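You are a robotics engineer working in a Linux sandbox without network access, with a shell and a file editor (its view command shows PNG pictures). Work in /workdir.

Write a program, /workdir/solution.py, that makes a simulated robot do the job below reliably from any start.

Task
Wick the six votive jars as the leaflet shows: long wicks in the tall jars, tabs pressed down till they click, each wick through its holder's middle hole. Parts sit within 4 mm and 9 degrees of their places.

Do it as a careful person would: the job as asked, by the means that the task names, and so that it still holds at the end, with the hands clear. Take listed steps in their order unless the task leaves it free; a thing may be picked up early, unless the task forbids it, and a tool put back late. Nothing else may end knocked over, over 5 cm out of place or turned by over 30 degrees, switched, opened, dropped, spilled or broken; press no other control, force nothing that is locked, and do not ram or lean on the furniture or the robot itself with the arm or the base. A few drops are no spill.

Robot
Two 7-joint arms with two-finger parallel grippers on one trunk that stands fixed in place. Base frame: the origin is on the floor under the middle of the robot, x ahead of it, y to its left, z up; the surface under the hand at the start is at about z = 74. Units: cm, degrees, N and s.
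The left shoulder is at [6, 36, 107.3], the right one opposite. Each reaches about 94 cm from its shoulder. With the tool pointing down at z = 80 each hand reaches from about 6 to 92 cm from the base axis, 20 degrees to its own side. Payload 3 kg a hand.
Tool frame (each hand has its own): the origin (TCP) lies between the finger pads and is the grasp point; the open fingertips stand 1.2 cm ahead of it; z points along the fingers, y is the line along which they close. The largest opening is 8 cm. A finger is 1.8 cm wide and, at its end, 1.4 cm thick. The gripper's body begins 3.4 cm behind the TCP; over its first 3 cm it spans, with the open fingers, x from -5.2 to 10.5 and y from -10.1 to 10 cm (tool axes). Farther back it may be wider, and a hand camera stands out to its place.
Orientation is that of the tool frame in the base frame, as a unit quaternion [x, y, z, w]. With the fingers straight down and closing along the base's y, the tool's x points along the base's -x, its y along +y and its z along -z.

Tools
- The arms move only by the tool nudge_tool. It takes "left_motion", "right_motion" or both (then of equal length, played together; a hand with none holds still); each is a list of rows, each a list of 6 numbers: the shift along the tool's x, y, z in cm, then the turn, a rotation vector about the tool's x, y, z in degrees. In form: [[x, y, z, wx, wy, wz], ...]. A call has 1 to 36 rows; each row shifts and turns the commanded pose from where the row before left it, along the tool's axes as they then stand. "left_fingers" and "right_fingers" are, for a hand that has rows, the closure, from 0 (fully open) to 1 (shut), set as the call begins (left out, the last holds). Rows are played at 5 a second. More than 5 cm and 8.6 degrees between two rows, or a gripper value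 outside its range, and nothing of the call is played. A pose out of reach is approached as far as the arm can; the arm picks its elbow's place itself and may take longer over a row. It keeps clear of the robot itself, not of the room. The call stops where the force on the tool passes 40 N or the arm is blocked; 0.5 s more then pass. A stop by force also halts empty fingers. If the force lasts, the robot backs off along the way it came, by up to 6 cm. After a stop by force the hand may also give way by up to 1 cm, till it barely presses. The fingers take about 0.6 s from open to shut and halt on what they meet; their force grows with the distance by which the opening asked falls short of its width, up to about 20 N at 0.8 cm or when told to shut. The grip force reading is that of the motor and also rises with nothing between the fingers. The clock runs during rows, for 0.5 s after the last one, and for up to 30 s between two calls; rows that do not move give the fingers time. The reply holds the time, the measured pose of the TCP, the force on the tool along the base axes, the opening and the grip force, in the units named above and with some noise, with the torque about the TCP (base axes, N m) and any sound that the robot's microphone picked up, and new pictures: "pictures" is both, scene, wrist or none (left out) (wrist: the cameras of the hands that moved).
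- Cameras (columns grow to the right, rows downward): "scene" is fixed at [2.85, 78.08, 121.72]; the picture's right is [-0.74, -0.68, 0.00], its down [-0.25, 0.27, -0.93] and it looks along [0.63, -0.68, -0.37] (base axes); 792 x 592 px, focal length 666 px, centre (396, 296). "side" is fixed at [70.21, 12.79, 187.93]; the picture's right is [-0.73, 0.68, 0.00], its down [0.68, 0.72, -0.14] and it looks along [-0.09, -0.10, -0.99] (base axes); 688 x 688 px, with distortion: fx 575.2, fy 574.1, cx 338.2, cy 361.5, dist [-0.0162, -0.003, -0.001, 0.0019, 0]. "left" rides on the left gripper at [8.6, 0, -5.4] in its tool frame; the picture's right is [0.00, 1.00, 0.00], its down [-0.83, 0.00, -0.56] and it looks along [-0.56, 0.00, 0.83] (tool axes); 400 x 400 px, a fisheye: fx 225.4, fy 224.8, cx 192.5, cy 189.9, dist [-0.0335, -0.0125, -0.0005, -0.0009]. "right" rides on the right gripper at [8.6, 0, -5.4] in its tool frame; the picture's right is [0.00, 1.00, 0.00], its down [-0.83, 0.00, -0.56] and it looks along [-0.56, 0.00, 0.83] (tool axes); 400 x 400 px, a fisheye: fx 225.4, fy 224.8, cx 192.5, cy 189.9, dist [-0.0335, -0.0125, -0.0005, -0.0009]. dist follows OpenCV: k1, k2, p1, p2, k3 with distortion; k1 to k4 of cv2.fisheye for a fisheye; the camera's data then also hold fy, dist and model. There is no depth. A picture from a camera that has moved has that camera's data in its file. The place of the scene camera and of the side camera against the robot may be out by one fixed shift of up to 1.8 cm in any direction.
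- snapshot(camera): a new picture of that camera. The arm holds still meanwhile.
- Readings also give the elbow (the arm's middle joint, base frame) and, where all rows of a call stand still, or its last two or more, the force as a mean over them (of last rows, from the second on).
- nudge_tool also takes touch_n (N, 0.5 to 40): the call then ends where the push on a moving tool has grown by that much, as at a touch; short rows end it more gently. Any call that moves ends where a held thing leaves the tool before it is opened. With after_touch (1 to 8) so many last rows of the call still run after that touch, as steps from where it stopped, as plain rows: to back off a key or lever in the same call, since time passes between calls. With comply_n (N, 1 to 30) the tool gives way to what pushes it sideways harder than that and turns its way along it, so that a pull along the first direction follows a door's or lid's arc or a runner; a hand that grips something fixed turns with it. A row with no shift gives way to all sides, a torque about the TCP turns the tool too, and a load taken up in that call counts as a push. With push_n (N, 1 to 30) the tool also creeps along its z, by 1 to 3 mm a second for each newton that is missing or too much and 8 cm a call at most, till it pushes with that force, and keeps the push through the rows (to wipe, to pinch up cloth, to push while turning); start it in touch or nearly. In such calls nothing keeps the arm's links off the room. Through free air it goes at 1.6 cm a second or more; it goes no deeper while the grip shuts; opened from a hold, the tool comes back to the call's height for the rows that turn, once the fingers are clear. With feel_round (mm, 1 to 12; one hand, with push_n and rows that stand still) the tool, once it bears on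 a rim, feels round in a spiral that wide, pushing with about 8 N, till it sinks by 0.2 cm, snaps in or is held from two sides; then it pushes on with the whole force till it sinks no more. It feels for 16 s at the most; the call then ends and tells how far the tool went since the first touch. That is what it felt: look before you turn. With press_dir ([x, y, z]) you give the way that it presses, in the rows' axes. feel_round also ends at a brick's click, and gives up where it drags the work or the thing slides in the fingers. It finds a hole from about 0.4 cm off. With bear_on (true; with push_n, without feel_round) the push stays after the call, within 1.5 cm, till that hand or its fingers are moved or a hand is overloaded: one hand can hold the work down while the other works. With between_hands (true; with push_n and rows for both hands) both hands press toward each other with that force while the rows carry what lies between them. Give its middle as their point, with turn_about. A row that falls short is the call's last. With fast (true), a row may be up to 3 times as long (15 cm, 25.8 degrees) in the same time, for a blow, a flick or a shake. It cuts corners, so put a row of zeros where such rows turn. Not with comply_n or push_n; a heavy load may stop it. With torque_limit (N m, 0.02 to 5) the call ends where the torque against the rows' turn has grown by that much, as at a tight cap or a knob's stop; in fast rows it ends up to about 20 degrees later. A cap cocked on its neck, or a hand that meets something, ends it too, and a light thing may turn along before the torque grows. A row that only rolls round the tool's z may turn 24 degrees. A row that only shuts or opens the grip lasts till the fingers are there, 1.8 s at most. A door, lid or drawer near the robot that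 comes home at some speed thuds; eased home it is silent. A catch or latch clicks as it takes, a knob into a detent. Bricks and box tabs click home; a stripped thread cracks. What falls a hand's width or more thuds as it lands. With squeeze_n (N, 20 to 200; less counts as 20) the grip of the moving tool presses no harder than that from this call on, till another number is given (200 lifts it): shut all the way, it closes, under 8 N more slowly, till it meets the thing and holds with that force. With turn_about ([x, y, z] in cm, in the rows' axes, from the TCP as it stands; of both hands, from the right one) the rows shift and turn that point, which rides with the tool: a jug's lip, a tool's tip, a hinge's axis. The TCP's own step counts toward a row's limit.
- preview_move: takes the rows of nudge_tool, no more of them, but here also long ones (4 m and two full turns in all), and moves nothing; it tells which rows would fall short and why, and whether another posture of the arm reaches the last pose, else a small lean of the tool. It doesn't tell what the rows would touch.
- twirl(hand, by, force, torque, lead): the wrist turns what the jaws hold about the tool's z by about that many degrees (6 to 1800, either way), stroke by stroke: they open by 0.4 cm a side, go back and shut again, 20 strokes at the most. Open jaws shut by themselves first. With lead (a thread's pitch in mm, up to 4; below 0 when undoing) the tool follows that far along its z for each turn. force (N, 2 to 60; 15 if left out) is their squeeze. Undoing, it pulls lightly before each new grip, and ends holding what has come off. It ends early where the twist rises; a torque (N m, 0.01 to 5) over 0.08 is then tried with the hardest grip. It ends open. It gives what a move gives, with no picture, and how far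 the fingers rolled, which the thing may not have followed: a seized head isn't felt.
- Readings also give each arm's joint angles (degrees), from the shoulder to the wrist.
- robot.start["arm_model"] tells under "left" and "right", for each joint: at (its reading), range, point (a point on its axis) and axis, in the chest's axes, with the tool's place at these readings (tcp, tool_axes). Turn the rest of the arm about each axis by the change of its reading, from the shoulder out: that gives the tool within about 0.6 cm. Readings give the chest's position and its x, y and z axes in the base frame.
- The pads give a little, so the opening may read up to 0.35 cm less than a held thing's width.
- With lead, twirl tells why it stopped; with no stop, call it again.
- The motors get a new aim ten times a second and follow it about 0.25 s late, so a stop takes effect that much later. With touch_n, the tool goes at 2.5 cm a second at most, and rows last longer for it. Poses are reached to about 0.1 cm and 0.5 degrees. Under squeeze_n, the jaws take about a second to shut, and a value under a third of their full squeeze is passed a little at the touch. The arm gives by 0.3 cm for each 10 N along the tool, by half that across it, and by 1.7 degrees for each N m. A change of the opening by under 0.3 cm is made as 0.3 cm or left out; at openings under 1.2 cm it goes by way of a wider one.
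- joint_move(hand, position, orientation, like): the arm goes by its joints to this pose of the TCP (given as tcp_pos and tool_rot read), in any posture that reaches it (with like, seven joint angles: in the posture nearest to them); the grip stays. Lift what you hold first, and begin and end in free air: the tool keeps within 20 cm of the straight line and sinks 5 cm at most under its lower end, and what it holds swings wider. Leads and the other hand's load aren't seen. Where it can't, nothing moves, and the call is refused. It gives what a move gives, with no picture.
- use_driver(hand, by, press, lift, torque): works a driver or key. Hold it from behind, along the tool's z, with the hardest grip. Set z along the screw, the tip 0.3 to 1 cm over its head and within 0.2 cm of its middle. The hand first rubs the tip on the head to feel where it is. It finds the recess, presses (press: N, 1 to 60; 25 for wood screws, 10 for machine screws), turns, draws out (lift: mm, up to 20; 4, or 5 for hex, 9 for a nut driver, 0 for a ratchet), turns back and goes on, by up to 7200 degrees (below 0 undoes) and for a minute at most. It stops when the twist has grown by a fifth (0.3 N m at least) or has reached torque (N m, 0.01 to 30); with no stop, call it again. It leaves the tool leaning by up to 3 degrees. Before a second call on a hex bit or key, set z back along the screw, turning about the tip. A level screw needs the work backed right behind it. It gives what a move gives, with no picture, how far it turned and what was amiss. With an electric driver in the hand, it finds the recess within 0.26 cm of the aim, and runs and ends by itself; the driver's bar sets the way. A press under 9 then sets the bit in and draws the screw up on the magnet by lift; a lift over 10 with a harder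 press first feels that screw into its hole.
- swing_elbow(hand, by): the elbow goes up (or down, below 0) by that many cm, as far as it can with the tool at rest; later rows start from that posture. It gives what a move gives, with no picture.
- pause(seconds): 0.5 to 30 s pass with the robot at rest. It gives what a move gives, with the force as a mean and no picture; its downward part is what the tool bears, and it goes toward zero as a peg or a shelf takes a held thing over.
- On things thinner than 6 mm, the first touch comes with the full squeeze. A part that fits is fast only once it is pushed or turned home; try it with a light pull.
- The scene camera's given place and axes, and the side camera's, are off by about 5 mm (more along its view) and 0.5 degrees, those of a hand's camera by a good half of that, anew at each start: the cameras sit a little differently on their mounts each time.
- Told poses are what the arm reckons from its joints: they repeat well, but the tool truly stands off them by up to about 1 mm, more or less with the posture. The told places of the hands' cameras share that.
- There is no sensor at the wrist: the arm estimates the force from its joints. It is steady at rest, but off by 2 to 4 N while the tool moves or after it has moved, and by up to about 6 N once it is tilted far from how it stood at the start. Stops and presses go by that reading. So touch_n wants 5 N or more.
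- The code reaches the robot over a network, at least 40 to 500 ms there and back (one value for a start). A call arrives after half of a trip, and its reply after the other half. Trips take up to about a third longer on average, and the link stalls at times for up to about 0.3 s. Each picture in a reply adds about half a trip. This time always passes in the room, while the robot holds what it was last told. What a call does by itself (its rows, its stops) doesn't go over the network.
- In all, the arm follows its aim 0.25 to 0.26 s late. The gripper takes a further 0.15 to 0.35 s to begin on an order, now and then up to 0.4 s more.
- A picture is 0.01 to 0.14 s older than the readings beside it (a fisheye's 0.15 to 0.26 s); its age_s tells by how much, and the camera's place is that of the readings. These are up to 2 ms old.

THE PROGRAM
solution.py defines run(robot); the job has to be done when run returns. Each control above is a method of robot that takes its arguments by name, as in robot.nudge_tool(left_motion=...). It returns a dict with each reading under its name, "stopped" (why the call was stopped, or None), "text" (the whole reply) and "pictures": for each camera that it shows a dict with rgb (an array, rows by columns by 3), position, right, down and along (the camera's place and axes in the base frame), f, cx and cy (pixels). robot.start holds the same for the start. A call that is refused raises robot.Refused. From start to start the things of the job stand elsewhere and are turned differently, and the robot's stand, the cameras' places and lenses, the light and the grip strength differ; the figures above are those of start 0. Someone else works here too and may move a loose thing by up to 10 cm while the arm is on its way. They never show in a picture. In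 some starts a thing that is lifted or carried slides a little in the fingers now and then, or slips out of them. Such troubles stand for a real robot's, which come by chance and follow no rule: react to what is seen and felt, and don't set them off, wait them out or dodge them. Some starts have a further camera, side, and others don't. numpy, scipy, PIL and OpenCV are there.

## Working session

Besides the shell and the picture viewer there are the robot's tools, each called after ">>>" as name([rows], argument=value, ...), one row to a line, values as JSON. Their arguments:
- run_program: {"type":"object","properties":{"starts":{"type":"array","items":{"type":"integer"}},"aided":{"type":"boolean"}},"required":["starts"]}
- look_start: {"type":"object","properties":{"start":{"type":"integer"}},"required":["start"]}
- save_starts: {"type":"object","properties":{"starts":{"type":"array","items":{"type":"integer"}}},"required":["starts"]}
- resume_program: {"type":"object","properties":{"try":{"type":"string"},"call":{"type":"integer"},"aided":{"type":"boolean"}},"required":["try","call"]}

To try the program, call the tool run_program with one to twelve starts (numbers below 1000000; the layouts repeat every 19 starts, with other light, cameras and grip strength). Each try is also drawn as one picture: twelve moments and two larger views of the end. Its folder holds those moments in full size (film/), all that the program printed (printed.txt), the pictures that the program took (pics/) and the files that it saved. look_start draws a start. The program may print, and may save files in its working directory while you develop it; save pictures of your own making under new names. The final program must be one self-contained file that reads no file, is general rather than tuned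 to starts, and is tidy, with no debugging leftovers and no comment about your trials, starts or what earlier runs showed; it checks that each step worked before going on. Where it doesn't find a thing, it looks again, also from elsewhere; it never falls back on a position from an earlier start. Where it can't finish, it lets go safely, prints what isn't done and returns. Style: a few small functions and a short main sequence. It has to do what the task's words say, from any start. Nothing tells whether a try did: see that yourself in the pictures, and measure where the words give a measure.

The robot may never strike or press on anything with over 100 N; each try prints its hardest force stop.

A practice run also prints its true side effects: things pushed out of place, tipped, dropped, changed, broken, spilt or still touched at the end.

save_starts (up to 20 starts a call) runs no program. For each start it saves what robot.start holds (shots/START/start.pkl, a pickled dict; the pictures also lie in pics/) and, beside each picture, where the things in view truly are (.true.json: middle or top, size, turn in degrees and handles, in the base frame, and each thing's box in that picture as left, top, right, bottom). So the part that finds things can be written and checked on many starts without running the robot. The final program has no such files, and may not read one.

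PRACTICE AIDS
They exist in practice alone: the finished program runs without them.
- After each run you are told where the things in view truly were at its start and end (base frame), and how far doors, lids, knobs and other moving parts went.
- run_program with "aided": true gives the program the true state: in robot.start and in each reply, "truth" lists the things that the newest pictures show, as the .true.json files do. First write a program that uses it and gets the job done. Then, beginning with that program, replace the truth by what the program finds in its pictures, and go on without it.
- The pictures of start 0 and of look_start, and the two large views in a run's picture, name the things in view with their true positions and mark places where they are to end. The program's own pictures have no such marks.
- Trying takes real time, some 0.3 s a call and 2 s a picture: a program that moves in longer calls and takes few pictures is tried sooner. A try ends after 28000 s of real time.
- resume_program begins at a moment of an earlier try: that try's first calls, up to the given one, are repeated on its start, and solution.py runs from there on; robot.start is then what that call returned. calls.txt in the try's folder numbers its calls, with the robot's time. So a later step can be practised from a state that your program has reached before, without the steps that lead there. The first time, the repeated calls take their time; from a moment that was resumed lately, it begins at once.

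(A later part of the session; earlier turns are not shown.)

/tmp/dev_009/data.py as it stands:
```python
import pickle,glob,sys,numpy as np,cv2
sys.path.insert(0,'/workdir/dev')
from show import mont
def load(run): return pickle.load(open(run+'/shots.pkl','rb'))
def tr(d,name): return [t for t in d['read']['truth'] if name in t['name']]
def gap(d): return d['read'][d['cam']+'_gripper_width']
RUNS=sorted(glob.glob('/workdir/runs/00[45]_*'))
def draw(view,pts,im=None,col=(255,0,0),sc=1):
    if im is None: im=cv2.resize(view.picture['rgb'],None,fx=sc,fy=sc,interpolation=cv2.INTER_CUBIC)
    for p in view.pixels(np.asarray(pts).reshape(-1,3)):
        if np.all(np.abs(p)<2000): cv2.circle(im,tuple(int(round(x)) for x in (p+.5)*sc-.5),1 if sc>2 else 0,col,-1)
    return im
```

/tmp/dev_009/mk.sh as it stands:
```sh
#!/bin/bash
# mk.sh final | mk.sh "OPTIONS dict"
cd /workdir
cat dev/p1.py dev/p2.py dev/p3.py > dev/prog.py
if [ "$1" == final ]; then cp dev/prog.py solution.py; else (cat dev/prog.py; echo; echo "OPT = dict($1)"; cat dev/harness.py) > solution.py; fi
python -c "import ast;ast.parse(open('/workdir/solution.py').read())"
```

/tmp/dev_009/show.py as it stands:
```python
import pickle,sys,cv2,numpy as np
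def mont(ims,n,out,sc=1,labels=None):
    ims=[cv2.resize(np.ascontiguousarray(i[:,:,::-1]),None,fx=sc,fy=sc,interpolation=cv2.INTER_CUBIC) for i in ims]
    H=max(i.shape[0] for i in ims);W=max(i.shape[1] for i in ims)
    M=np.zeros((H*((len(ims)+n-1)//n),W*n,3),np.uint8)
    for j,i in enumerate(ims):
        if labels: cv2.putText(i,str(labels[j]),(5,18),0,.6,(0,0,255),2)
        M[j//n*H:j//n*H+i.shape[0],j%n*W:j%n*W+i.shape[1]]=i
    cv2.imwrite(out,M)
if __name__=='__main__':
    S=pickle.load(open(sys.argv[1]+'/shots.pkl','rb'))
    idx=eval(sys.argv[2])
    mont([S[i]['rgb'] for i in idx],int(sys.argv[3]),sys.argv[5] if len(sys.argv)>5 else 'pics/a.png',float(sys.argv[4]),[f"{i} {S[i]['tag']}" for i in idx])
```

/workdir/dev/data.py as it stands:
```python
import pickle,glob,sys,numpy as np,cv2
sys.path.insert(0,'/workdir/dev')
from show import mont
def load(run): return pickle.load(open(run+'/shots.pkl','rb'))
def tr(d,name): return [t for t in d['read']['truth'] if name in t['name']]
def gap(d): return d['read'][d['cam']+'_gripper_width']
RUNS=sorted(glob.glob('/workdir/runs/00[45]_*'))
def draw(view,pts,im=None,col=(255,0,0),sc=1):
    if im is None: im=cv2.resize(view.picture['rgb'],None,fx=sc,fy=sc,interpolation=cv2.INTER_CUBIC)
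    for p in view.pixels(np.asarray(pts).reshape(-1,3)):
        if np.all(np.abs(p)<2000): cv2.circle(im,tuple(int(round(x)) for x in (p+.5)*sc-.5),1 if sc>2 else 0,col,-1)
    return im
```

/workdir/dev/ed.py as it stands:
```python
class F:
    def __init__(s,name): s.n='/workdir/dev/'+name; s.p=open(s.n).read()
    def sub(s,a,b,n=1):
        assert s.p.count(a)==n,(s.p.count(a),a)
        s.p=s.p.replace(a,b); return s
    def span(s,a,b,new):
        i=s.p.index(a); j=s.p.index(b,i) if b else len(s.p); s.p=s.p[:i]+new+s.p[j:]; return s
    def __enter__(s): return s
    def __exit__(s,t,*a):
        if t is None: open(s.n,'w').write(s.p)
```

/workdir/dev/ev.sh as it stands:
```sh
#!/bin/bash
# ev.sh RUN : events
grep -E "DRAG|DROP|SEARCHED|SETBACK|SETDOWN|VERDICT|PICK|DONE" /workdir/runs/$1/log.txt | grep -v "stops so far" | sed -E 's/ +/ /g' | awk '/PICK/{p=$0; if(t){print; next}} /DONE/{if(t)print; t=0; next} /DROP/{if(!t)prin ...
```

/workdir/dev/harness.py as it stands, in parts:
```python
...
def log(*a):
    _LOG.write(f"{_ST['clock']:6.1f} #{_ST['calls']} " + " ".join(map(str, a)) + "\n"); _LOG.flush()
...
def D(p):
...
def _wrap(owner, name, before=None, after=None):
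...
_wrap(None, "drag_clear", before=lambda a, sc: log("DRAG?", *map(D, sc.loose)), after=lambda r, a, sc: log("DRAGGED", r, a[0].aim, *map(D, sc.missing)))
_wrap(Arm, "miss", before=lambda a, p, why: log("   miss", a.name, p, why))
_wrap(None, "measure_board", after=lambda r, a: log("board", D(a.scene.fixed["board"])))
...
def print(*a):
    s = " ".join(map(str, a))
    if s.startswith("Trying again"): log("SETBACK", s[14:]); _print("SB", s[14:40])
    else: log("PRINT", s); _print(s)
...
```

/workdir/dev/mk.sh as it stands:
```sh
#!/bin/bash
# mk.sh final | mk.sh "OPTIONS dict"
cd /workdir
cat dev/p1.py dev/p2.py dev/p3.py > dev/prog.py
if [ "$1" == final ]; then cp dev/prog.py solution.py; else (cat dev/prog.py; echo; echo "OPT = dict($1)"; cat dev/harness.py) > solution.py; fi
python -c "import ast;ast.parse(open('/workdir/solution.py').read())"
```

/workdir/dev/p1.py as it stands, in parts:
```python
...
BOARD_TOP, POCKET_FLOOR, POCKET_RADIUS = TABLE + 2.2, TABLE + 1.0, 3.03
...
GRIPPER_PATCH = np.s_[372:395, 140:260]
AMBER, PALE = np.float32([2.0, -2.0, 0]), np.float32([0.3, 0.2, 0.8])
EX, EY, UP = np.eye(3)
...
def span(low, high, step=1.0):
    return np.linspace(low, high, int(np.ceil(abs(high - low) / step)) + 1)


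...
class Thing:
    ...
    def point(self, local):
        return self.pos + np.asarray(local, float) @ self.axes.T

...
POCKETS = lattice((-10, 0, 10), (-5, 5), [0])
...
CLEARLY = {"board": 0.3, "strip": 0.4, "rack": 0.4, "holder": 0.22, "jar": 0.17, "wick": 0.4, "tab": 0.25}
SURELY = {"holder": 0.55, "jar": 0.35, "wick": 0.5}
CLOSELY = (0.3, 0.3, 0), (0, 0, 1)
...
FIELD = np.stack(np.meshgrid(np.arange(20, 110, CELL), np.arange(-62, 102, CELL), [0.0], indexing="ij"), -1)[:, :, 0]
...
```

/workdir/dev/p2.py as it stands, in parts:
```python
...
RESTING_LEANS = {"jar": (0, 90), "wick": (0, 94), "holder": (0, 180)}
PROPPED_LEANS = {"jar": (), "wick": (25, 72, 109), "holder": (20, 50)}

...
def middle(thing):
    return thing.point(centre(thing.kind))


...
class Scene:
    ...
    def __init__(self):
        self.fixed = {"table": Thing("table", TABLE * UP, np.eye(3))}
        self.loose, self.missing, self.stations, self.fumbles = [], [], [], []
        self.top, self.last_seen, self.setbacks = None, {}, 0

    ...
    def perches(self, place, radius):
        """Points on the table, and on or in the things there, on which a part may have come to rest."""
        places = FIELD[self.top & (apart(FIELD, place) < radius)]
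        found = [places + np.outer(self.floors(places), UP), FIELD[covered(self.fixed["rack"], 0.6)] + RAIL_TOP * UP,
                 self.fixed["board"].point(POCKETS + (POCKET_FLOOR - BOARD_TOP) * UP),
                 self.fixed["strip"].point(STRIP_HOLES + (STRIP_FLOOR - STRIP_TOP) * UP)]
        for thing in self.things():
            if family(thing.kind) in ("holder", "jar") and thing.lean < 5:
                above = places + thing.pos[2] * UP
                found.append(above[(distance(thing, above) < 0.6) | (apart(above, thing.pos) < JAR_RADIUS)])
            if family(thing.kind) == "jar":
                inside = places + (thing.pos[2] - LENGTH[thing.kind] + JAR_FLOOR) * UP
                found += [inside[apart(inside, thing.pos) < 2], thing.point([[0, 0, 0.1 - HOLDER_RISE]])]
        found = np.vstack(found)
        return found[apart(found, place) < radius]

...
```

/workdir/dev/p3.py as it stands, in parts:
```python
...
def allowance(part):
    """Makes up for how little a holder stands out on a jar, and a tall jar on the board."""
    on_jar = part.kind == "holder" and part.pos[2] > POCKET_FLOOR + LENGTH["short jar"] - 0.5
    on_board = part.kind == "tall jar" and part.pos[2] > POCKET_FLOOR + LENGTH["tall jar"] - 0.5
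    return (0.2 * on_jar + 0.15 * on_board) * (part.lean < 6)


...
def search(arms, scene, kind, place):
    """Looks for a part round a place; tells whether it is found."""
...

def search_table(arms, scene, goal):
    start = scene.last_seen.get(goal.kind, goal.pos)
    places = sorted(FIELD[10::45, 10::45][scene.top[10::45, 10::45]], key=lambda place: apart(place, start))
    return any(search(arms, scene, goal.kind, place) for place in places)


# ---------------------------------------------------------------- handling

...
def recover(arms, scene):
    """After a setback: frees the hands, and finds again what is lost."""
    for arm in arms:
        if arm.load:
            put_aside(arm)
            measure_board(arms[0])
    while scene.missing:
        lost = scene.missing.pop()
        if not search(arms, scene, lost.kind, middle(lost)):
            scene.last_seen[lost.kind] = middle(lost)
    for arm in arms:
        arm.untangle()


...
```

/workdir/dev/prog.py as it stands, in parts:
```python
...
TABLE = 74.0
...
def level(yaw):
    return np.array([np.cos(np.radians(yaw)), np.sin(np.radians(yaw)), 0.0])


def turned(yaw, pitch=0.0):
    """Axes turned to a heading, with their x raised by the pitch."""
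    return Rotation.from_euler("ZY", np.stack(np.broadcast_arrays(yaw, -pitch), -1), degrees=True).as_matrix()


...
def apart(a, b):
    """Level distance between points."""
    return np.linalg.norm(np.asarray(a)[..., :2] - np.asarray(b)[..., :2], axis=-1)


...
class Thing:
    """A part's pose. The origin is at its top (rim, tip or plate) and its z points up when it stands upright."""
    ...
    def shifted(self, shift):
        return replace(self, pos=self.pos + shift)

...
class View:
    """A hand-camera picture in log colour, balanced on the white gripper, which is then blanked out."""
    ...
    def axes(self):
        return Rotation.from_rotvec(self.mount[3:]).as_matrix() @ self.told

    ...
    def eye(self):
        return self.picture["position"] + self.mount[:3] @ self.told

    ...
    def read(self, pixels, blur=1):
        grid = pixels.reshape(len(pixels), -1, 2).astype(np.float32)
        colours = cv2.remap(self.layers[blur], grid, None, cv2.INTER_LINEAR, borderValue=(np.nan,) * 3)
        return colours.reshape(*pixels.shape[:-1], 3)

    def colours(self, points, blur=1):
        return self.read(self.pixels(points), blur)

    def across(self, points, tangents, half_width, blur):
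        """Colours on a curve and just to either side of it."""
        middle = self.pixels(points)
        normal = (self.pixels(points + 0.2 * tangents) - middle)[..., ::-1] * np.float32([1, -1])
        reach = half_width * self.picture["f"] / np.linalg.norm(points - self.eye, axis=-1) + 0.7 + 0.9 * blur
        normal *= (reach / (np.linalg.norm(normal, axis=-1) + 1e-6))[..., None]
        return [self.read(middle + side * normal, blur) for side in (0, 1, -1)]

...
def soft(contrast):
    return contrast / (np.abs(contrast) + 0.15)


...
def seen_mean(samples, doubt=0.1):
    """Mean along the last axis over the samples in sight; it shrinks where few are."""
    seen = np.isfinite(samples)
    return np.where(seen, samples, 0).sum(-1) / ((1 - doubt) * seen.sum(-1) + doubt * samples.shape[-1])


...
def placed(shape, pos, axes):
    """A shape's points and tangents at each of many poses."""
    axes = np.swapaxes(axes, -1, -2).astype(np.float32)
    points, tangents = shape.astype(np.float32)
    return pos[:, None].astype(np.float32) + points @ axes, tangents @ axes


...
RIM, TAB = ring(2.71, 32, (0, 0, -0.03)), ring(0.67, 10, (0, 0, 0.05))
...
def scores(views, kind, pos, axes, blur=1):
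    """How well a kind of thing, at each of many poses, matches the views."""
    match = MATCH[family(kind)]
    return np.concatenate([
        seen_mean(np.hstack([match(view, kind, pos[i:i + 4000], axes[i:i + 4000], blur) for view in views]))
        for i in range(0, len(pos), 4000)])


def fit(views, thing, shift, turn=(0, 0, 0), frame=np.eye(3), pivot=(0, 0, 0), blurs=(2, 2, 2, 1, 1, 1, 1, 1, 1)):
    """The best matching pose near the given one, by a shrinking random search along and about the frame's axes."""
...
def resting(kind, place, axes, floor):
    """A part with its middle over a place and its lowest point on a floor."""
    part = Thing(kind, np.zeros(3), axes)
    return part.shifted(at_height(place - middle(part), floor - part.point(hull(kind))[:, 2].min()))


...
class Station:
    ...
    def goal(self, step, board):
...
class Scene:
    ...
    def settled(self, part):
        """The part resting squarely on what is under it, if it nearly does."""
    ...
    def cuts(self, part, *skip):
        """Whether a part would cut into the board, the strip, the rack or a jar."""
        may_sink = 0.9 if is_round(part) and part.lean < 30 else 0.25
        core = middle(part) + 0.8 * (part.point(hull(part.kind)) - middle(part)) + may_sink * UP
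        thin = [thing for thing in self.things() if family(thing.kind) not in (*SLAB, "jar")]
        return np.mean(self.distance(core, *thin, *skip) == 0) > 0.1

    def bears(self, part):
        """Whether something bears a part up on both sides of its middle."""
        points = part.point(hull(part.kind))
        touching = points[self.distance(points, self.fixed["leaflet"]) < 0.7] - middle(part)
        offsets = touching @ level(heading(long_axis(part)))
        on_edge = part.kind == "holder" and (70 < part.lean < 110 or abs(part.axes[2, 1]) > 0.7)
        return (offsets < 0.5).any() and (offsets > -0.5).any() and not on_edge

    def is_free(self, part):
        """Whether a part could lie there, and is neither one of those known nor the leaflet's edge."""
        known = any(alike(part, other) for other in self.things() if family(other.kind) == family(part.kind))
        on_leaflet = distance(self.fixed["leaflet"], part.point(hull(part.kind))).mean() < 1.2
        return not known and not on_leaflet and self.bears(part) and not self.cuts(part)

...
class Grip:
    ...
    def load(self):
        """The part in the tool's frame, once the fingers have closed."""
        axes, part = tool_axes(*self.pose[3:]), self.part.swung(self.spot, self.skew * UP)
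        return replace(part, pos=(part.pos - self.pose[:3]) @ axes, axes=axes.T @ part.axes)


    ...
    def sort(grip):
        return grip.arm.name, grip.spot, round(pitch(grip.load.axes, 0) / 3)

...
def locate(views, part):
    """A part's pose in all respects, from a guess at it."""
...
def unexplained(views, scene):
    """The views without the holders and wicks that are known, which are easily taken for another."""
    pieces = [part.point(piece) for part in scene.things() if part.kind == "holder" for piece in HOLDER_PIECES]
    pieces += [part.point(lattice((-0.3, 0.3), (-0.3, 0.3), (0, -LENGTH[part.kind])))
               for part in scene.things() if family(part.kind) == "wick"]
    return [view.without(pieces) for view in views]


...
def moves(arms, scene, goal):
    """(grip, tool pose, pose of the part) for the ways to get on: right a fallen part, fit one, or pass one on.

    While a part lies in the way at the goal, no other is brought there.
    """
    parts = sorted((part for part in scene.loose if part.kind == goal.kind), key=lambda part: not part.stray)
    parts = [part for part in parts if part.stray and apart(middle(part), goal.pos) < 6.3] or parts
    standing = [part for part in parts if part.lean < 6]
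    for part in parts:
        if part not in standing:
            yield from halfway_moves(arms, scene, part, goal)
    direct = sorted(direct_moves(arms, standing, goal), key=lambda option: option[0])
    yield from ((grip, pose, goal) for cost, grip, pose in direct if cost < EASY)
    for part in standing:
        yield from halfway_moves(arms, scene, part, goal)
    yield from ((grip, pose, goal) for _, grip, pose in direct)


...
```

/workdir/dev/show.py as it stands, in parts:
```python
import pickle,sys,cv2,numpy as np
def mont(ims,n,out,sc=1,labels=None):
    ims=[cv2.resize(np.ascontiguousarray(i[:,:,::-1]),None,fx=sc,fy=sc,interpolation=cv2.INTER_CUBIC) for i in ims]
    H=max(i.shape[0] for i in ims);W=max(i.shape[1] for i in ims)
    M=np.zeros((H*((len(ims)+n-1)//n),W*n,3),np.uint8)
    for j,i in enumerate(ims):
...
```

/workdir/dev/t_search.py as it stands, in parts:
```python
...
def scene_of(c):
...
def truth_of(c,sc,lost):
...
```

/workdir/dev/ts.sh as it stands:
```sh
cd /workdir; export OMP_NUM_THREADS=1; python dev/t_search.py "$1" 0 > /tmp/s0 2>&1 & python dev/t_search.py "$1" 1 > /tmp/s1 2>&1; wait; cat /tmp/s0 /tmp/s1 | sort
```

View /tmp/v.png

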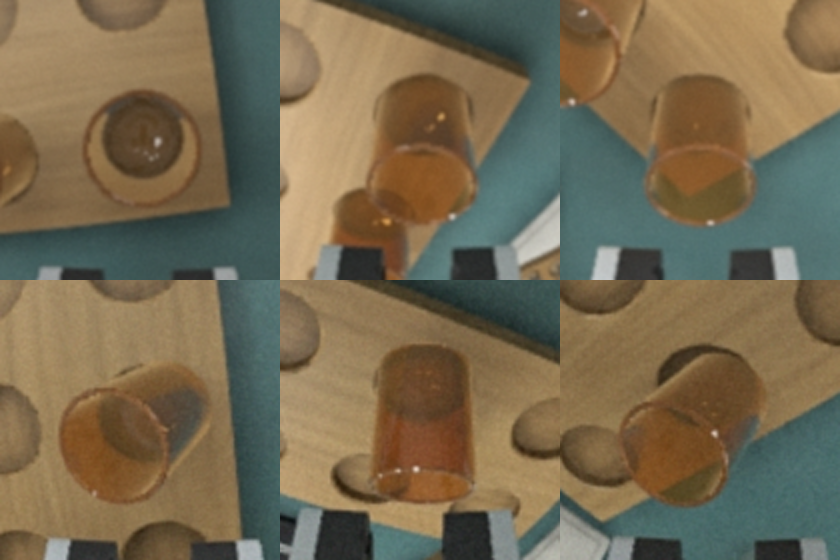

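```bash
cd /workdir; cat > dev/t_tint.py <<'E'
import sys; sys.path.insert(0,'dev')
from t_search import *
import warnings; warnings.simplefilter('ignore')
rng=np.random.default_rng(0); D=[]
for c in pickle.load(open('/tmp/cases.pkl','rb')):
    if c['scene']['lost'][0]!='tall jar': continue
    sc,lost=scene_of(c); t=truth_of(c,sc,lost)
    if t['tilt']>40: continue
    V=[View(d,d['mount'],d['gap']) for d in c['views']]
    R=[Thing('tall jar',np.array(t['centre'])+a[:,2]*3.9,a) for a in turned(np.arange(0,360,10.),t['tilt'])]
    p=R[scores(V,'tall jar',np.array([q.pos for q in R]),np.array([q.axes for q in R]),2).argmax()]
    p=fit(V,p,(.15,.15,.1),(1,1,0))
    pos=p.pos+np.c_[rng.uniform(-16,16,(1500,2)),rng.uniform(-1,2,1500)]; pos=pos[(apart(pos,p.pos)>3)&np.all([apart(pos,q.pos)>3 for q in sc.loose],0)]
    near=p.pos+np.c_[rng.normal(0,.08,(60,3))]
    get=lambda pos,ax:np.concatenate([np.array(v.across(*placed(RIM,pos,np.broadcast_to(ax,(len(pos),3,3))),.13,1)) for v in V],2)
    D.append((t['centre'][2]>78.85 or t['centre'][2]>79,get(near,p.axes),get(pos,np.eye(3))))
def sc_(A,tint):
    m,l,r=A@np.float32(tint); return seen_mean(soft(np.sqrt(np.maximum(m-l,0)*np.maximum(m-r,0)))).max()
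print(len(D),sum(d[0] for d in D))
for a,b,c in [(2,0,0),(3,0,0),(2,-.5,0),(2,-1,0),(2,-1.5,0),(2,-2,0),(3,-1.5,0),(2,-1,-.3),(2,0,-.3),(2,-1,.3),(2,-1,-.6),(4,-2,0)]:
    tint=a*np.array([1,-1,0])+b*np.array([0,1,-1])+c*np.array([0,1,0])
    S=np.array([(d[0],sc_(d[1],tint),sc_(d[2],tint)) for d in D]); w=S[:,0]>0
    print((a,b,c),'wood',np.sort(S[w,1]).round(2).tolist(),'table min %.2f mean %.2f'%(S[~w,1].min(),S[~w,1].mean()),'false max %.2f mean %.2f'%(S[:,2].max(),S[:,2].mean()))
E
python dev/t_tint.py
```

```text
17 6
(2, 0, 0) wood [0.18, 0.21, 0.3, 0.32, 0.34, 0.34] table min 0.56 mean 0.63 false max 0.10 mean 0.08
(3, 0, 0) wood [0.21, 0.26, 0.36, 0.39, 0.4, 0.41] table min 0.63 mean 0.71 false max 0.13 mean 0.10
(2, -0.5, 0) wood [0.22, 0.27, 0.32, 0.35, 0.38, 0.4] table min 0.57 mean 0.63 false max 0.11 mean 0.08
(2, -1, 0) wood [0.25, 0.34, 0.35, 0.37, 0.44, 0.45] table min 0.55 mean 0.62 false max 0.12 mean 0.08
(2, -1.5, 0) wood [0.24, 0.3, 0.35, 0.39, 0.45, 0.45] table min 0.53 mean 0.60 false max 0.12 mean 0.09
(2, -2, 0) wood [0.22, 0.23, 0.3, 0.37, 0.42, 0.42] table min 0.49 mean 0.56 false max 0.12 mean 0.09
(3, -1.5, 0) wood [0.31, 0.42, 0.43, 0.45, 0.53, 0.55] table min 0.64 mean 0.70 false max 0.14 mean 0.10
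(2, -1, -0.3) wood [0.27, 0.36, 0.39, 0.4, 0.45, 0.47] table min 0.56 mean 0.59 false max 0.13 mean 0.09
(2, 0, -0.3) wood [0.2, 0.23, 0.34, 0.34, 0.36, 0.39] table min 0.56 mean 0.61 false max 0.12 mean 0.09
(2, -1, 0.3) wood [0.22, 0.25, 0.3, 0.32, 0.39, 0.4] table min 0.54 mean 0.63 false max 0.12 mean 0.09
(2, -1, -0.6) wood [0.29, 0.34, 0.4, 0.43, 0.46, 0.47] table min 0.52 mean 0.56 false max 0.18 mean 0.11
(4, -2, 0) wood [0.36, 0.48, 0.49, 0.51, 0.59, 0.61] table min 0.69 mean 0.76 false max 0.16 mean 0.12
```

```bash
cd /workdir/dev; python - <<'E'
from ed import F
with F('p1.py') as f:
    f.sub('np.float32([2.0, -2.0, 0])','np.float32([2.0, -3.3, 1.0])')
with F('p2.py') as f:
    f.sub('PROPPED_LEANS = {"jar": (),','PROPPED_LEANS = {"jar": (22,),')
    f.sub('''                 self.fixed["board"].point(POCKETS + (POCKET_FLOOR - BOARD_TOP) * UP),
''','''                 places[apart(places[:, None], self.fixed["board"].point(POCKETS)).min(1) < 2.5] + POCKET_FLOOR * UP,
''')
    f.sub('self.top, self.last_seen, self.setbacks = None, {}, 0','self.top, self.setbacks = None, 0')
with F('p3.py') as f:
    f.sub('    return (0.2 * on_jar + 0.15 * on_board) * (part.lean < 6)','    return 0.2 * (on_jar and part.lean < 6) + 0.15 * (on_board and part.lean < 30)')
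    f.span('def search_table(arms, scene, goal):','# ---------------------------------------------------------------- handling','''def search_table(arms, scene, part):
    """Looks for a part where it should be, and then ever farther off; tells whether it is found."""
    places = sorted(FIELD[10::45, 10::45][scene.top[10::45, 10::45]], key=lambda place: apart(place, part.pos))
    return any(search(arms, scene, part.kind, place) for place in (middle(part), *places))


''')
    f.sub('''        lost = scene.missing.pop()
        if not search(arms, scene, lost.kind, middle(lost)):
            scene.last_seen[lost.kind] = middle(lost)
''','''        search_table(arms, scene, scene.missing.pop())
''')
with F('harness.py') as f:
    f.sub('''_wrap(Arm, "miss",''','''_wrap(None, "release", before=lambda a, p: _ST.update(drop=None, gap=None))
_wrap(Arm, "miss",''')
E
cd ..; dev/ev.sh 019_start87 185 | tail -22; echo; dev/ev.sh 019_start89 185 | tail -26
```

```text
1018.3 #380 SEARCHED <holder [59.46 2.3 74.84] y161 l8 s0.72 | err [-0.04 0. -0.16] dy-0 tilt7>
1034.5 #384 PICK left <holder [51.09 -1.79 76.45] y176 l0 s0.00 | err [-0.01 0.01 -0.05] dy-1> (0, 0, -0.1) [51.09 -1.79 77.45 -3.55 0. ] gap 2.6 skew 0 cost 5.1
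1072.5 #403 DONE thread_holder
1105.3 #414 SETBACK the fingers didn't get hold of a holder.
1174.7 #427 SEARCHED <holder [54.05 1.64 74.46] y-3 l0 s0.79 | err [-0.05 -0.06 0.06] dy-0>
1174.7 #428 PICK right <holder [54.05 1.64 74.46] y-3 l0 s0.79 | err [-0.05 -0.06 0.06] dy-0> (-2, 0, -0.1) [52.04 1.74 76. 21.98 30. ] gap 3.27 skew 25 cost 14.9
1198.2 #436 SETBACK the fingers didn't get hold of a holder.
1267.6 #449 SEARCHED <holder [54.04 1.66 74.46] y-3 l0 s0.79 | err [-0.06 -0.04 0.06] dy-0>
1267.6 #449 DRAG? <holder [58.36 1.43 74.46] y143 l0 s0.65 | err [-0.24 -0.27 -0.14] dy-5 tilt6> <holder [59.46 2.3 74.84] y161 l8 s0.72 | err [-0.04 -0.1 -0.06] dy-0 tilt8> <holder [54
1267.6 #449 DRAGGED False [ 38. 62. 106. 0. 0.]
1267.6 #449 DRAG? <holder [58.36 1.43 74.46] y143 l0 s0.65 | err [-0.24 -0.27 -0.14] dy-5 tilt6> <holder [59.46 2.3 74.84] y161 l8 s0.72 | err [-0.04 -0.1 -0.06] dy-0 tilt8> <holder [54
1267.6 #449 DRAGGED False [ 38. 62. 106. 0. 0.]
1267.6 #449 DRAG? <holder [58.36 1.43 74.46] y143 l0 s0.65 | err [-0.24 -0.27 -0.14] dy-5 tilt6> <holder [59.46 2.3 74.84] y161 l8 s0.72 | err [-0.04 -0.1 -0.06] dy-0 tilt8> <holder [54
1267.6 #449 DRAGGED False [ 38. 62. 106. 0. 0.]
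1267.6 #449 DRAG? <holder [58.36 1.43 74.46] y143 l0 s0.65 | err [-0.24 -0.27 -0.14] dy-5 tilt6> <holder [59.46 2.3 74.84] y161 l8 s0.72 | err [-0.04 -0.1 -0.06] dy-0 tilt8> <holder [54
1267.6 #449 DRAGGED False [ 38. 62. 106. 0. 0.]
1267.6 #449 DRAG? <holder [58.36 1.43 74.46] y143 l0 s0.65 | err [-0.24 -0.27 -0.14] dy-5 tilt6> <holder [59.46 2.3 74.84] y161 l8 s0.72 | err [-0.04 -0.1 -0.06] dy-0 tilt8> <holder [54
1267.6 #449 DRAGGED False [ 38. 62. 106. 0. 0.]
1267.6 #449 DRAG? <holder [58.36 1.43 74.46] y143 l0 s0.65 | err [-0.24 -0.27 -0.14] dy-5 tilt6> <holder [59.46 2.3 74.84] y161 l8 s0.72 | err [-0.04 -0.1 -0.06] dy-0 tilt8> <holder [54
1267.6 #449 DRAGGED False [ 38. 62. 106. 0. 0.]
1334.2 #458 VERDICT [('small wick holder', [54.1, 1.7, 74.4], np.float64(8.42), -3.0, 0), ('small wick holder', [58.6, 1.7, 74.6], np.float64(8.94), -32.0, 6), ('small wick holder', [59
1334.2 #458 PRINT VERDICT 3 bad; calls 458 clock 1334

1001.5 #417 DRAG? <holder [ 63.81 -22.26 76.45] y-168 l0 s0.00 | err [-0.09 -0.06 -0.05] dy0> <holder [ 62.89 -18.06 76.45] y-168 l0 s0.00 | err [-0.01 -0.06 -0.05] dy0> <holder [ 61.96
1040.6 #428 DRAGGED True [ 38. 62. 106. 0. 0.] <holder [70.23 0.92 75.63] y30 l15 s0.78 | err [-1.67 -2.68 1.13] dy57 tilt0>
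1105.7 #441 SEARCHED <holder [71.91 3.53 74.46] y153 l0 s0.73 | err [ 0.01 -0.07 -0.04] dy0>
1120.3 #445 PICK left <holder [71.91 3.53 74.46] y153 l0 s0.73 | err [ 0.01 -0.07 -0.04] dy0> (0, 0, -0.1) [ 71.91 3.53 75.46 -26.96 0. ] gap 2.6 skew 0 cost 1.2
1153.6 #464 DONE thread_holder
1307.1 #535 SETBACK a holder isn't where it was.
1408.0 #555 SEARCHED nothing
1480.5 #568 SEARCHED nothing
1494.2 #573 SEARCHED nothing
1614.6 #596 SEARCHED nothing
1722.0 #619 SEARCHED nothing
1785.4 #632 SEARCHED nothing
1812.7 #639 SEARCHED nothing
1857.7 #648 SEARCHED nothing
1913.2 #656 SEARCHED nothing
1964.8 #663 SEARCHED nothing
2009.0 #669 SEARCHED nothing
2044.3 #675 SEARCHED nothing
2078.6 #679 SEARCHED nothing
2164.2 #691 SEARCHED nothing
2179.3 #696 SEARCHED nothing
2300.5 #720 SEARCHED <holder [74.08 -5.76 75.24] y-135 l161 s0.58 | err [-0.02 -0.26 0.74] dy2 tilt0>
2307.4 #722 PICK right <holder [74.08 -5.76 75.24] y-135 l161 s0.58 | err [-0.02 -0.26 0.74] dy2 tilt0> (3.8, 0, -0.6) [71.36 -8.57 75.53 45.48 10. ] gap 3.55 skew 0 cost 5.7
2350.3 #728 SETDOWN <holder [72. 4. 74.45] y-135 l180 s0.00 | err [-2.2 9.5 -0.05] dy-1 tilt0> 45
2403.3 #749 VERDICT [('small wick holder', [71.9, 3.9, 74.5], np.float64(13.01), 45.0, 0)]
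2403.3 #749 PRINT VERDICT 1 bad; calls 749 clock 2403
```

```bash
cd /workdir; dev/ev.sh 019_start89 175 | tail -36 | head -11; grep -E "^ *(10[0-4][0-9])\.[0-9] #" runs/019_start89/log.txt | grep -v DRAG | cut -c1-200| head -12;  awk '/#535 SETBACK/,/#568 SEARCHED/' runs/019_start89/log.txt | grep -v shot | cut -c1-150; python - <<'E'
import sys,re; sys.path.insert(0,'dev')
from data import *
def ids(r,a,b): return [int(m[2]) for m in re.finditer(r'#(\d+) +shot (\d+)',open(f'runs/{r}/log.txt').read()) if a<=int(m[1])<=b]
ims=[]
for r,a,b in (('019_start89',536,543),('019_start87',443,449)):
    S=load('runs/'+r); I=ids(r,a,b)[-3:]; ims.append(np.hstack([S[i]['rgb'] for i in I]))
cv2.imwrite('/tmp/v.png',np.vstack(ims)[...,::-1])
E
```

```text
725.9 #341 slip
 789.3 #354 SEARCHED <holder [69.59 10.34 75.6 ] y35 l15 s0.78 | err [-0.11 0.04 -0. ] dy-0 tilt15>
 789.3 #355 PICK left <holder [69.59 10.34 75.6 ] y35 l15 s0.78 | err [-0.11 0.04 -0. ] dy-0 tilt15> (-2, 0, -0.1) [ 67.73 8.86 76.8 -120.2 -52. ] gap 3.27 skew 25 cost 19.4
 805.7 #362 SETBACK the fingers didn't get hold of a holder.
 872.9 #375 SEARCHED <holder [69.37 10.76 75.63] y30 l15 s0.78 | err [-0.13 0.06 -0.07] dy0 tilt15>
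 872.9 #376 PICK left <holder [60.12 -5.46 76.45] y-168 l0 s0.00 | err [-0.08 -0.06 -0.05] dy0> (0, 0, -0.1) [60.12 -5.46 77.45 12.4 0. ] gap 2.6 skew 0 cost 0.7
902.6 #385 slip
 965.1 #398 SEARCHED <holder [73.48 8.96 74.46] y-159 l0 s0.75 | err [-0.12 0.06 -0.04] dy-0>
 965.1 #399 PICK left <holder [61.04 -9.66 76.45] y-168 l0 s0.00 | err [-0.06 -0.06 -0.05] dy0> (0, 0, -0.1) [61.04 -9.66 77.45 12.4 0. ] gap 2.6 skew 0 cost 0.8
1001.5 #417 DONE thread_holder
1001.5 #417 DRAG? <holder [ 63.81 -22.26 76.45] y-168 l0 s0.00 | err [-0.09 -0.06 -0.05] dy0> <holder [ 62.89 -18.06 76.45] y-168 l0 s0.00 | err [-0.01 -0.06 -0.05] dy0> <hold
1001.5 #417    shot 92 left [ 79.09  17.91  89.37 -83.2    0.35] assemble/fit_all/advance/thread_holder/release
1001.5 #417    confirm <holder [79.02 17.91 82.45] y96 l0 s0.00 | err [-0.08  0.01 -0.05] dy-1> -> <holder [78.97 17.94 82.45] y98 l0 s0.56 | err [-0.13  0.04 -0.05] dy1>
1001.5 #417 DONE thread_holder
1030.5 #425    lower left 0.25 [-0.4  0.6  0.5] 
1040.6 #428 SEARCH holder [70.23  0.92 75.63] [([71.9, 3.6, 74.5], -27.0, 0), ([74.1, -5.5, 74.5], 43.0, 0)]
1046.7 #431    shot 93 right [65.69 -1.69 94.6  29.89 -6.  ] assemble/fit_all/advance/recover/search/look_at/looks_from
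1307.1 #535 SETBACK a holder isn't where it was.
1307.1 #535 SEARCH holder [73.48  8.96 74.46] [([74.1, -5.5, 74.5], 43.0, 0)]
1328.5 #542    likeliest 
        <holder [73.2  -6.87 73.99] y-9 l135 s0.53 | err [-0.9  -1.37 -0.51] dy-52 tilt0> 
        <holder [73.85 -4.35 75.29] y91 l41 s0.48 | err [-0.25  1.15  0.79] dy48 tilt0> 
        <holder [79.7  17.22 84.38] y-172 l42 s0.38 | err [ 0.6  -0.68  1.88] dy-89 tilt0>
1377.5 #548    likeliest 
        <holder [74.04 -5.83 73.99] y8 l120 s0.45 | err [-0.06 -0.33 -0.51] dy-35 tilt0>
1408.0 #555    likeliest 
        <holder [74.15 -5.17 74.45] y71 l35 s0.43 | err [ 0.05  0.33 -0.05] dy28 tilt0>
1408.0 #555 SEARCHED nothing
1408.0 #555 SEARCH holder [70.  10.5  0. ] [([74.1, -5.5, 74.5], 43.0, 0)]
1431.7 #562    likeliest 
        <holder [74.81 -4.65 74.65] y-29 l126 s0.55 | err [0.71 0.85 0.15] dy-72 tilt0> 
        <holder [76.58 -4.15 76.65] y-29 l162 s0.28 | err [2.48 1.35 2.15] dy-72 tilt0> 
        <holder [77.87 19.76 84.06] y82 l26 s0.28 | err [-1.23  1.86  1.56] dy-15 tilt0>
1480.5 #568    likeliest 
        <holder [75.47 -4.59 73.76] y-2 l123 s0.46 | err [ 1.37  0.91 -0.74] dy-45 tilt0>
1480.5 #568 SEARCHED nothing
```

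View /tmp/v.png

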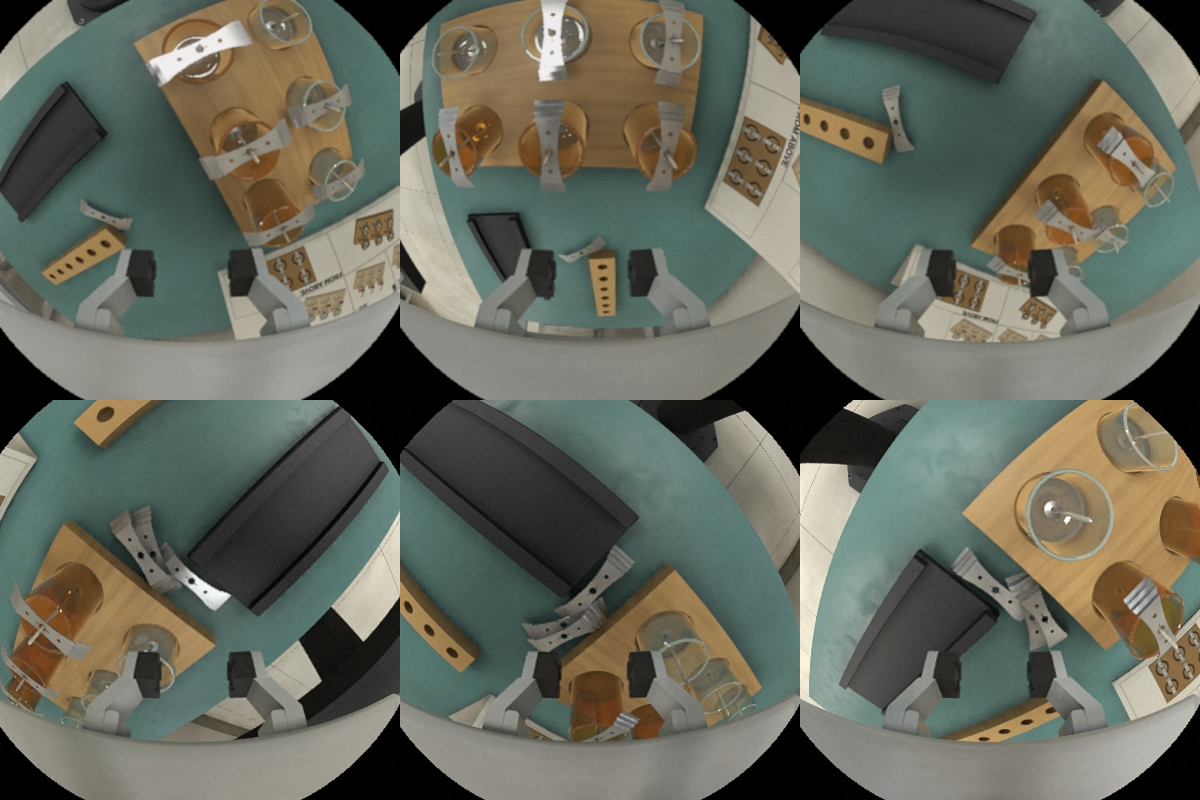

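```bash
cd /workdir; dev/mk.sh final; cat > dev/t_89.py <<'E'
import sys; sys.path.insert(0,'dev')
from t_search import *
S=load('runs/019_start89'); D=[d for d in S if d['scene'] and d['scene']['id']==535]
sc,lost=scene_of(D[0]); 
for V in ([View(d,d['mount'],d['gap']) for d in D[:3]],[View(d,d['mount'],d['gap']) for d in D[3:6]]):
  p=locate(V,resting('holder',np.array([74.1,-5.5,0]),turned(43),TABLE)); q=sc.settled(p)
  print(p.score,middle(p),p.lean,sc.is_free(q),sc.bears(q),sc.cuts(q),scores(unexplained(V,sc),'holder',p.pos[None],p.axes[None]))
  s=sc.fixed['strip']; f=fit(V,s,(.6,.6,0),(0,0,3)); print(s.pos,s.yaw,f.pos,f.yaw,f.score,(middle(p)-s.pos)@s.axes)
E
python dev/t_89.py
```

```text
0.598195748735768 [74.1 -5.5 74.3] 3.220428708626121 False True True [0.6]
[ 79.8 -15.6  76. ] 102.00551881057534 [ 80.3 -17.   76. ] 102.99506146820276 0.7348421083867208 [11.   3.5 -1.7]
0.7710177990817284 [74.  -5.4 74.4] 1.105368205812744 False True True [0.8]
[ 79.8 -15.6  76. ] 102.00551881057534 [ 80.2 -17.   76. ] 103.14013326842127 0.7145680049885372 [11.1  3.6 -1.6]
```

```bash
cd /workdir/dev; python - <<'E'
from ed import F
with F('p3.py') as f:
    f.sub("    parts = [part for part in parts if part.stray and apart(middle(part), goal.pos) < 6.3] or parts\n",
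          "    parts = [part for part in parts if part.stray and np.linalg.norm(middle(part) - middle(goal)) < 6.3] or parts\n")
E
cd ..; dev/mk.sh final; awk 'length>120' solution.py; cat > dev/t_tint2.py <<'E'
import sys,glob; sys.path.insert(0,'dev')
from data import *
import prog
from prog import *
OLD,NEW=np.float32([2,-2,0]),prog.AMBER
rows=[]
for r in sorted(glob.glob('runs/01[689]_*/shots.pkl'))[int(sys.argv[1])::2]:
    S=pickle.load(open(r,'rb'))
    for d in S:
        tag=d['tag'].split('/')[-1]; T=[t for t in tr(d,'tall') if t['tilt']<3]
        if tag not in('pick','release') and 'survey' not in d['tag']: continue
        v=View(d,d['mount'],d['gap'])
        for t in T:
            p=Thing('tall jar',np.array(t['centre'])+3.9*UP,np.eye(3))
            if apart(p.pos,d['aim'])>(25 if 'survey' in d['tag'] else 4) or not np.isfinite(v.colours(p.pos[None])).all(): continue
            out=[]
            for tint in (OLD,NEW):
                prog.AMBER=tint; out+=[fit([v],p,(.25,.25,0)).score,fit([v],p.shifted(level(len(rows)*77)*3.5),(.25,.25,0)).score]
            rows.append((tag,*out))
for tag in ('looks_from','pick','release'):
    A=np.array([r[1:] for r in rows if r[0]==tag])
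    print(tag,len(A),'true p0/p10/50 old',np.percentile(A[:,0],(0,10,50)).round(2),'new',np.percentile(A[:,2],(0,10,50)).round(2),'false p90/max old',np.percentile(A[:,1],(90,100)).round(2),'new',np.percentile(A[:,3],(90,100)).round(2))
E
export OMP_NUM_THREADS=1; (python dev/t_tint2.py 0 >/tmp/a 2>&1 & python dev/t_tint2.py 1 >/tmp/b 2>&1; wait); cat /tmp/a /tmp/b; bash dev/ts.sh "tall jar" | cut -c1-130
```

```text
looks_from 136 true p0/p10/50 old [0.08 0.37 0.56] new [0.23 0.44 0.56] false p90/max old [0.07 0.15] new [0.07 0.12]
pick 51 true p0/p10/50 old [0.61 0.71 0.75] new [0.56 0.65 0.7 ] false p90/max old [0.09 0.1 ] new [0.1  0.12]
release 90 true p0/p10/50 old [0.25 0.31 0.45] new [0.35 0.41 0.49] false p90/max old [0.09 0.11] new [0.1  0.14]
looks_from 137 true p0/p10/50 old [0.11 0.31 0.54] new [0.21 0.39 0.54] false p90/max old [0.05 0.07] new [0.07 0.11]
pick 51 true p0/p10/50 old [0.42 0.7  0.75] new [0.46 0.64 0.69] false p90/max old [0.07 0.12] new [0.08 0.14]
release 86 true p0/p10/50 old [0.23 0.29 0.45] new [0.36 0.4  0.49] false p90/max old [0.08 0.11] new [0.09 0.12]
19#72    (76.9, 90) 9+14s s0.44 l90 e0.3/-0.0 | s0.28 l90 e6.3/-0.0 ==> s0.47 l90 e0.2/-0.0 | s0.26 l74 e4.7/-0.3
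25#105   (77.9, 0) 8+13s s0.62 l0 e0.3/0.0 | s0.23 l25 e12.6/0.9 ==> s0.70 l0 e0.1/0.0 | s0.23 l146 e13.0/1.2
26#58    (77.9, 0) 7+12s s0.64 l0 e0.2/0.0 | s0.25 l29 e14.3/2.9 ==> s0.73 l0 e0.2/0.0 | s0.20 l176 e14.0/2.8
27#93    (77.9, 0) 8+13s s0.60 l0 e0.1/0.0 | s0.29 l25 e6.5/1.0 ==> s0.68 l0 e0.2/0.0 | s0.29 l13 e6.0/0.7
28#91    (78.7, 25) 8+13s s0.57 l24 e0.1/-0.1 | s0.34 l85 e19.4/0.8 ==> s0.79 l24 e0.1/0.1 | s0.25 l65 e19.4/0.8
29#91    (77.9, 0) 8+13s s0.59 l0 e0.1/0.0 | s0.29 l8 e4.5/0.7 ==> s0.71 l0 e0.1/0.0 | s0.30 l7 e5.0/0.6
30#88    (77.9, 0) 8+12s s0.65 l0 e0.1/0.0 | s0.26 l24 e6.6/1.0 ==> s0.72 l0 e0.0/0.0 | s0.25 l24 e6.6/1.0
32#56    (80.1, 0) 7+12s s0.56 l0 e0.2/0.0 | s0.32 l20 e9.1/1.0 ==> s0.67 l0 e0.0/0.0 | s0.31 l177 e8.2/-0.3
38#55    (77.9, 0) 10+16s s0.60 l0 e0.2/0.0 | s0.31 l91 e14.8/7.3 ==> s0.71 l0 e0.2/0.0 | s0.29 l127 e14.0/6.4
40#55    (78.7, 27) 9+15s s0.56 l24 e0.3/-0.2 | s0.36 l44 e4.2/0.1 ==> s0.65 l27 e0.2/0.1 | s0.28 l41 e3.4/0.6
46#73    (77.9, 0) 12+13s s0.61 l0 e0.1/0.0 | s0.29 l16 e11.0/2.6 ==> s0.68 l0 e0.1/0.0 | s0.36 l152 e11.7/3.4
52#63    (77.9, 0) 9+13s s0.62 l0 e0.1/0.0 | s0.33 l29 e12.4/6.5 ==> s0.70 l0 e0.0/0.0 | s0.31 l28 e12.9/6.6
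72#73    (77.9, 0) 9+13s s0.62 l0 e0.2/0.0 | s0.28 l26 e13.9/1.0 ==> s0.72 l0 e0.1/0.0 | s0.24 l8 e14.2/2.1
86#92    (78.9, 0) 9+14s s0.62 l0 e0.2/0.0 | s0.31 l16 e2.5/1.5 ==> s0.43 l0 e0.4/0.0 | s0.34 l31 e2.1/1.2
88#76    (78.9, 0) 13+15s s0.56 l0 e0.1/0.0 | s0.29 l19 e8.7/2.3 ==> s0.65 l0 e0.1/0.0 | s0.30 l9 e7.8/2.2
90#89    (76.9, 90) 9+16s s0.41 l90 e0.0/-0.0 | s0.29 l81 e2.7/0.3 ==> s0.45 l90 e0.1/-0.0 | s0.33 l80 e1.3/-0.0
93#109   (78.9, 0) 9+10s s0.52 l0 e0.1/0.0 | s0.28 l12 e2.3/1.4 ==> 
94#106   (76.9, 90) 13+24s s0.37 l90 e0.2/-0.0 | s0.32 l90 e2.3/-0.0 ==> s0.46 l90 e0.2/-0.0 | s0.32 l143 e2.4/0.3
94#58    (79.6, 21) 10+14s s0.45 l20 e0.4/-0.3 | s0.31 l106 e3.4/0.4 ==> s0.49 l22 e0.1/0.0
96#80    (78.9, 0) 12+21s s0.63 l0 e0.2/0.0 | s0.29 l90 e16.5/-2.0 ==> s0.69 l0 e0.2/0.0 | s0.27 l115 e17.1/-1.2
```

```bash
cd /workdir; sed -i 's/SURELY = {"holder": 0.55, "jar": 0.35/SURELY = {"holder": 0.55, "jar": 0.38/' dev/p1.py; dev/mk.sh final; python -m pyflakes solution.py 2>&1 | head -3; grep -n "last_seen" solution.py; export OMP_NUM_THREADS=1; (python dev/fake.py 0 5 >/tmp/a 2>&1 & python dev/fake.py 11 17 >/tmp/b 2>&1; wait); tail -n 3 /tmp/a /tmp/b | cut -c1-160; cp solution.py dev/bak/final_v3.py
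```

```text
python3.13: No module named pyflakes
==> /tmp/a <==
0 left 0 28s R15>30 R15>30 R15>30 R15>45 R15>45 R0/10>45 R22>98 R22>98 R22>98 R22/20 DOWN[ 68. -10.]l0t20 L-135/-20>-82 R22>98 R22>98 
5 left 0 33s L-30>-30 L-45>-30 L-45>-30 R15>60 R15>45 R15/10>45 R4>77 R4>77 R4>77 R4>77 R4>77 R4 DOWN[42. -2.]l0t0 L45>77 

==> /tmp/b <==
11 left 0 29s L-30>-15 L-30/10>-15 R15>30 R15/20>45 R15>45 R15>45 L-3>-4 L-3>-4 L-3>-4 L-3>-4 L-3>-4 L-3/20>-4 
17 left 0 30s L-30>-15 L-30>-15 L-45>-30 L-45/10>-15 R15>45 R15>45 L-0>-1 L0>-1 L-0>-1 L0>-1 L-0>-1 L0/10>-1 
```

```bash
cd /workdir; dev/mk.sh "drops=dict(holder=.5),most=1,gap=True,rows=(8,30),calls=750,wall=2000"
```

```text
(no output)
```

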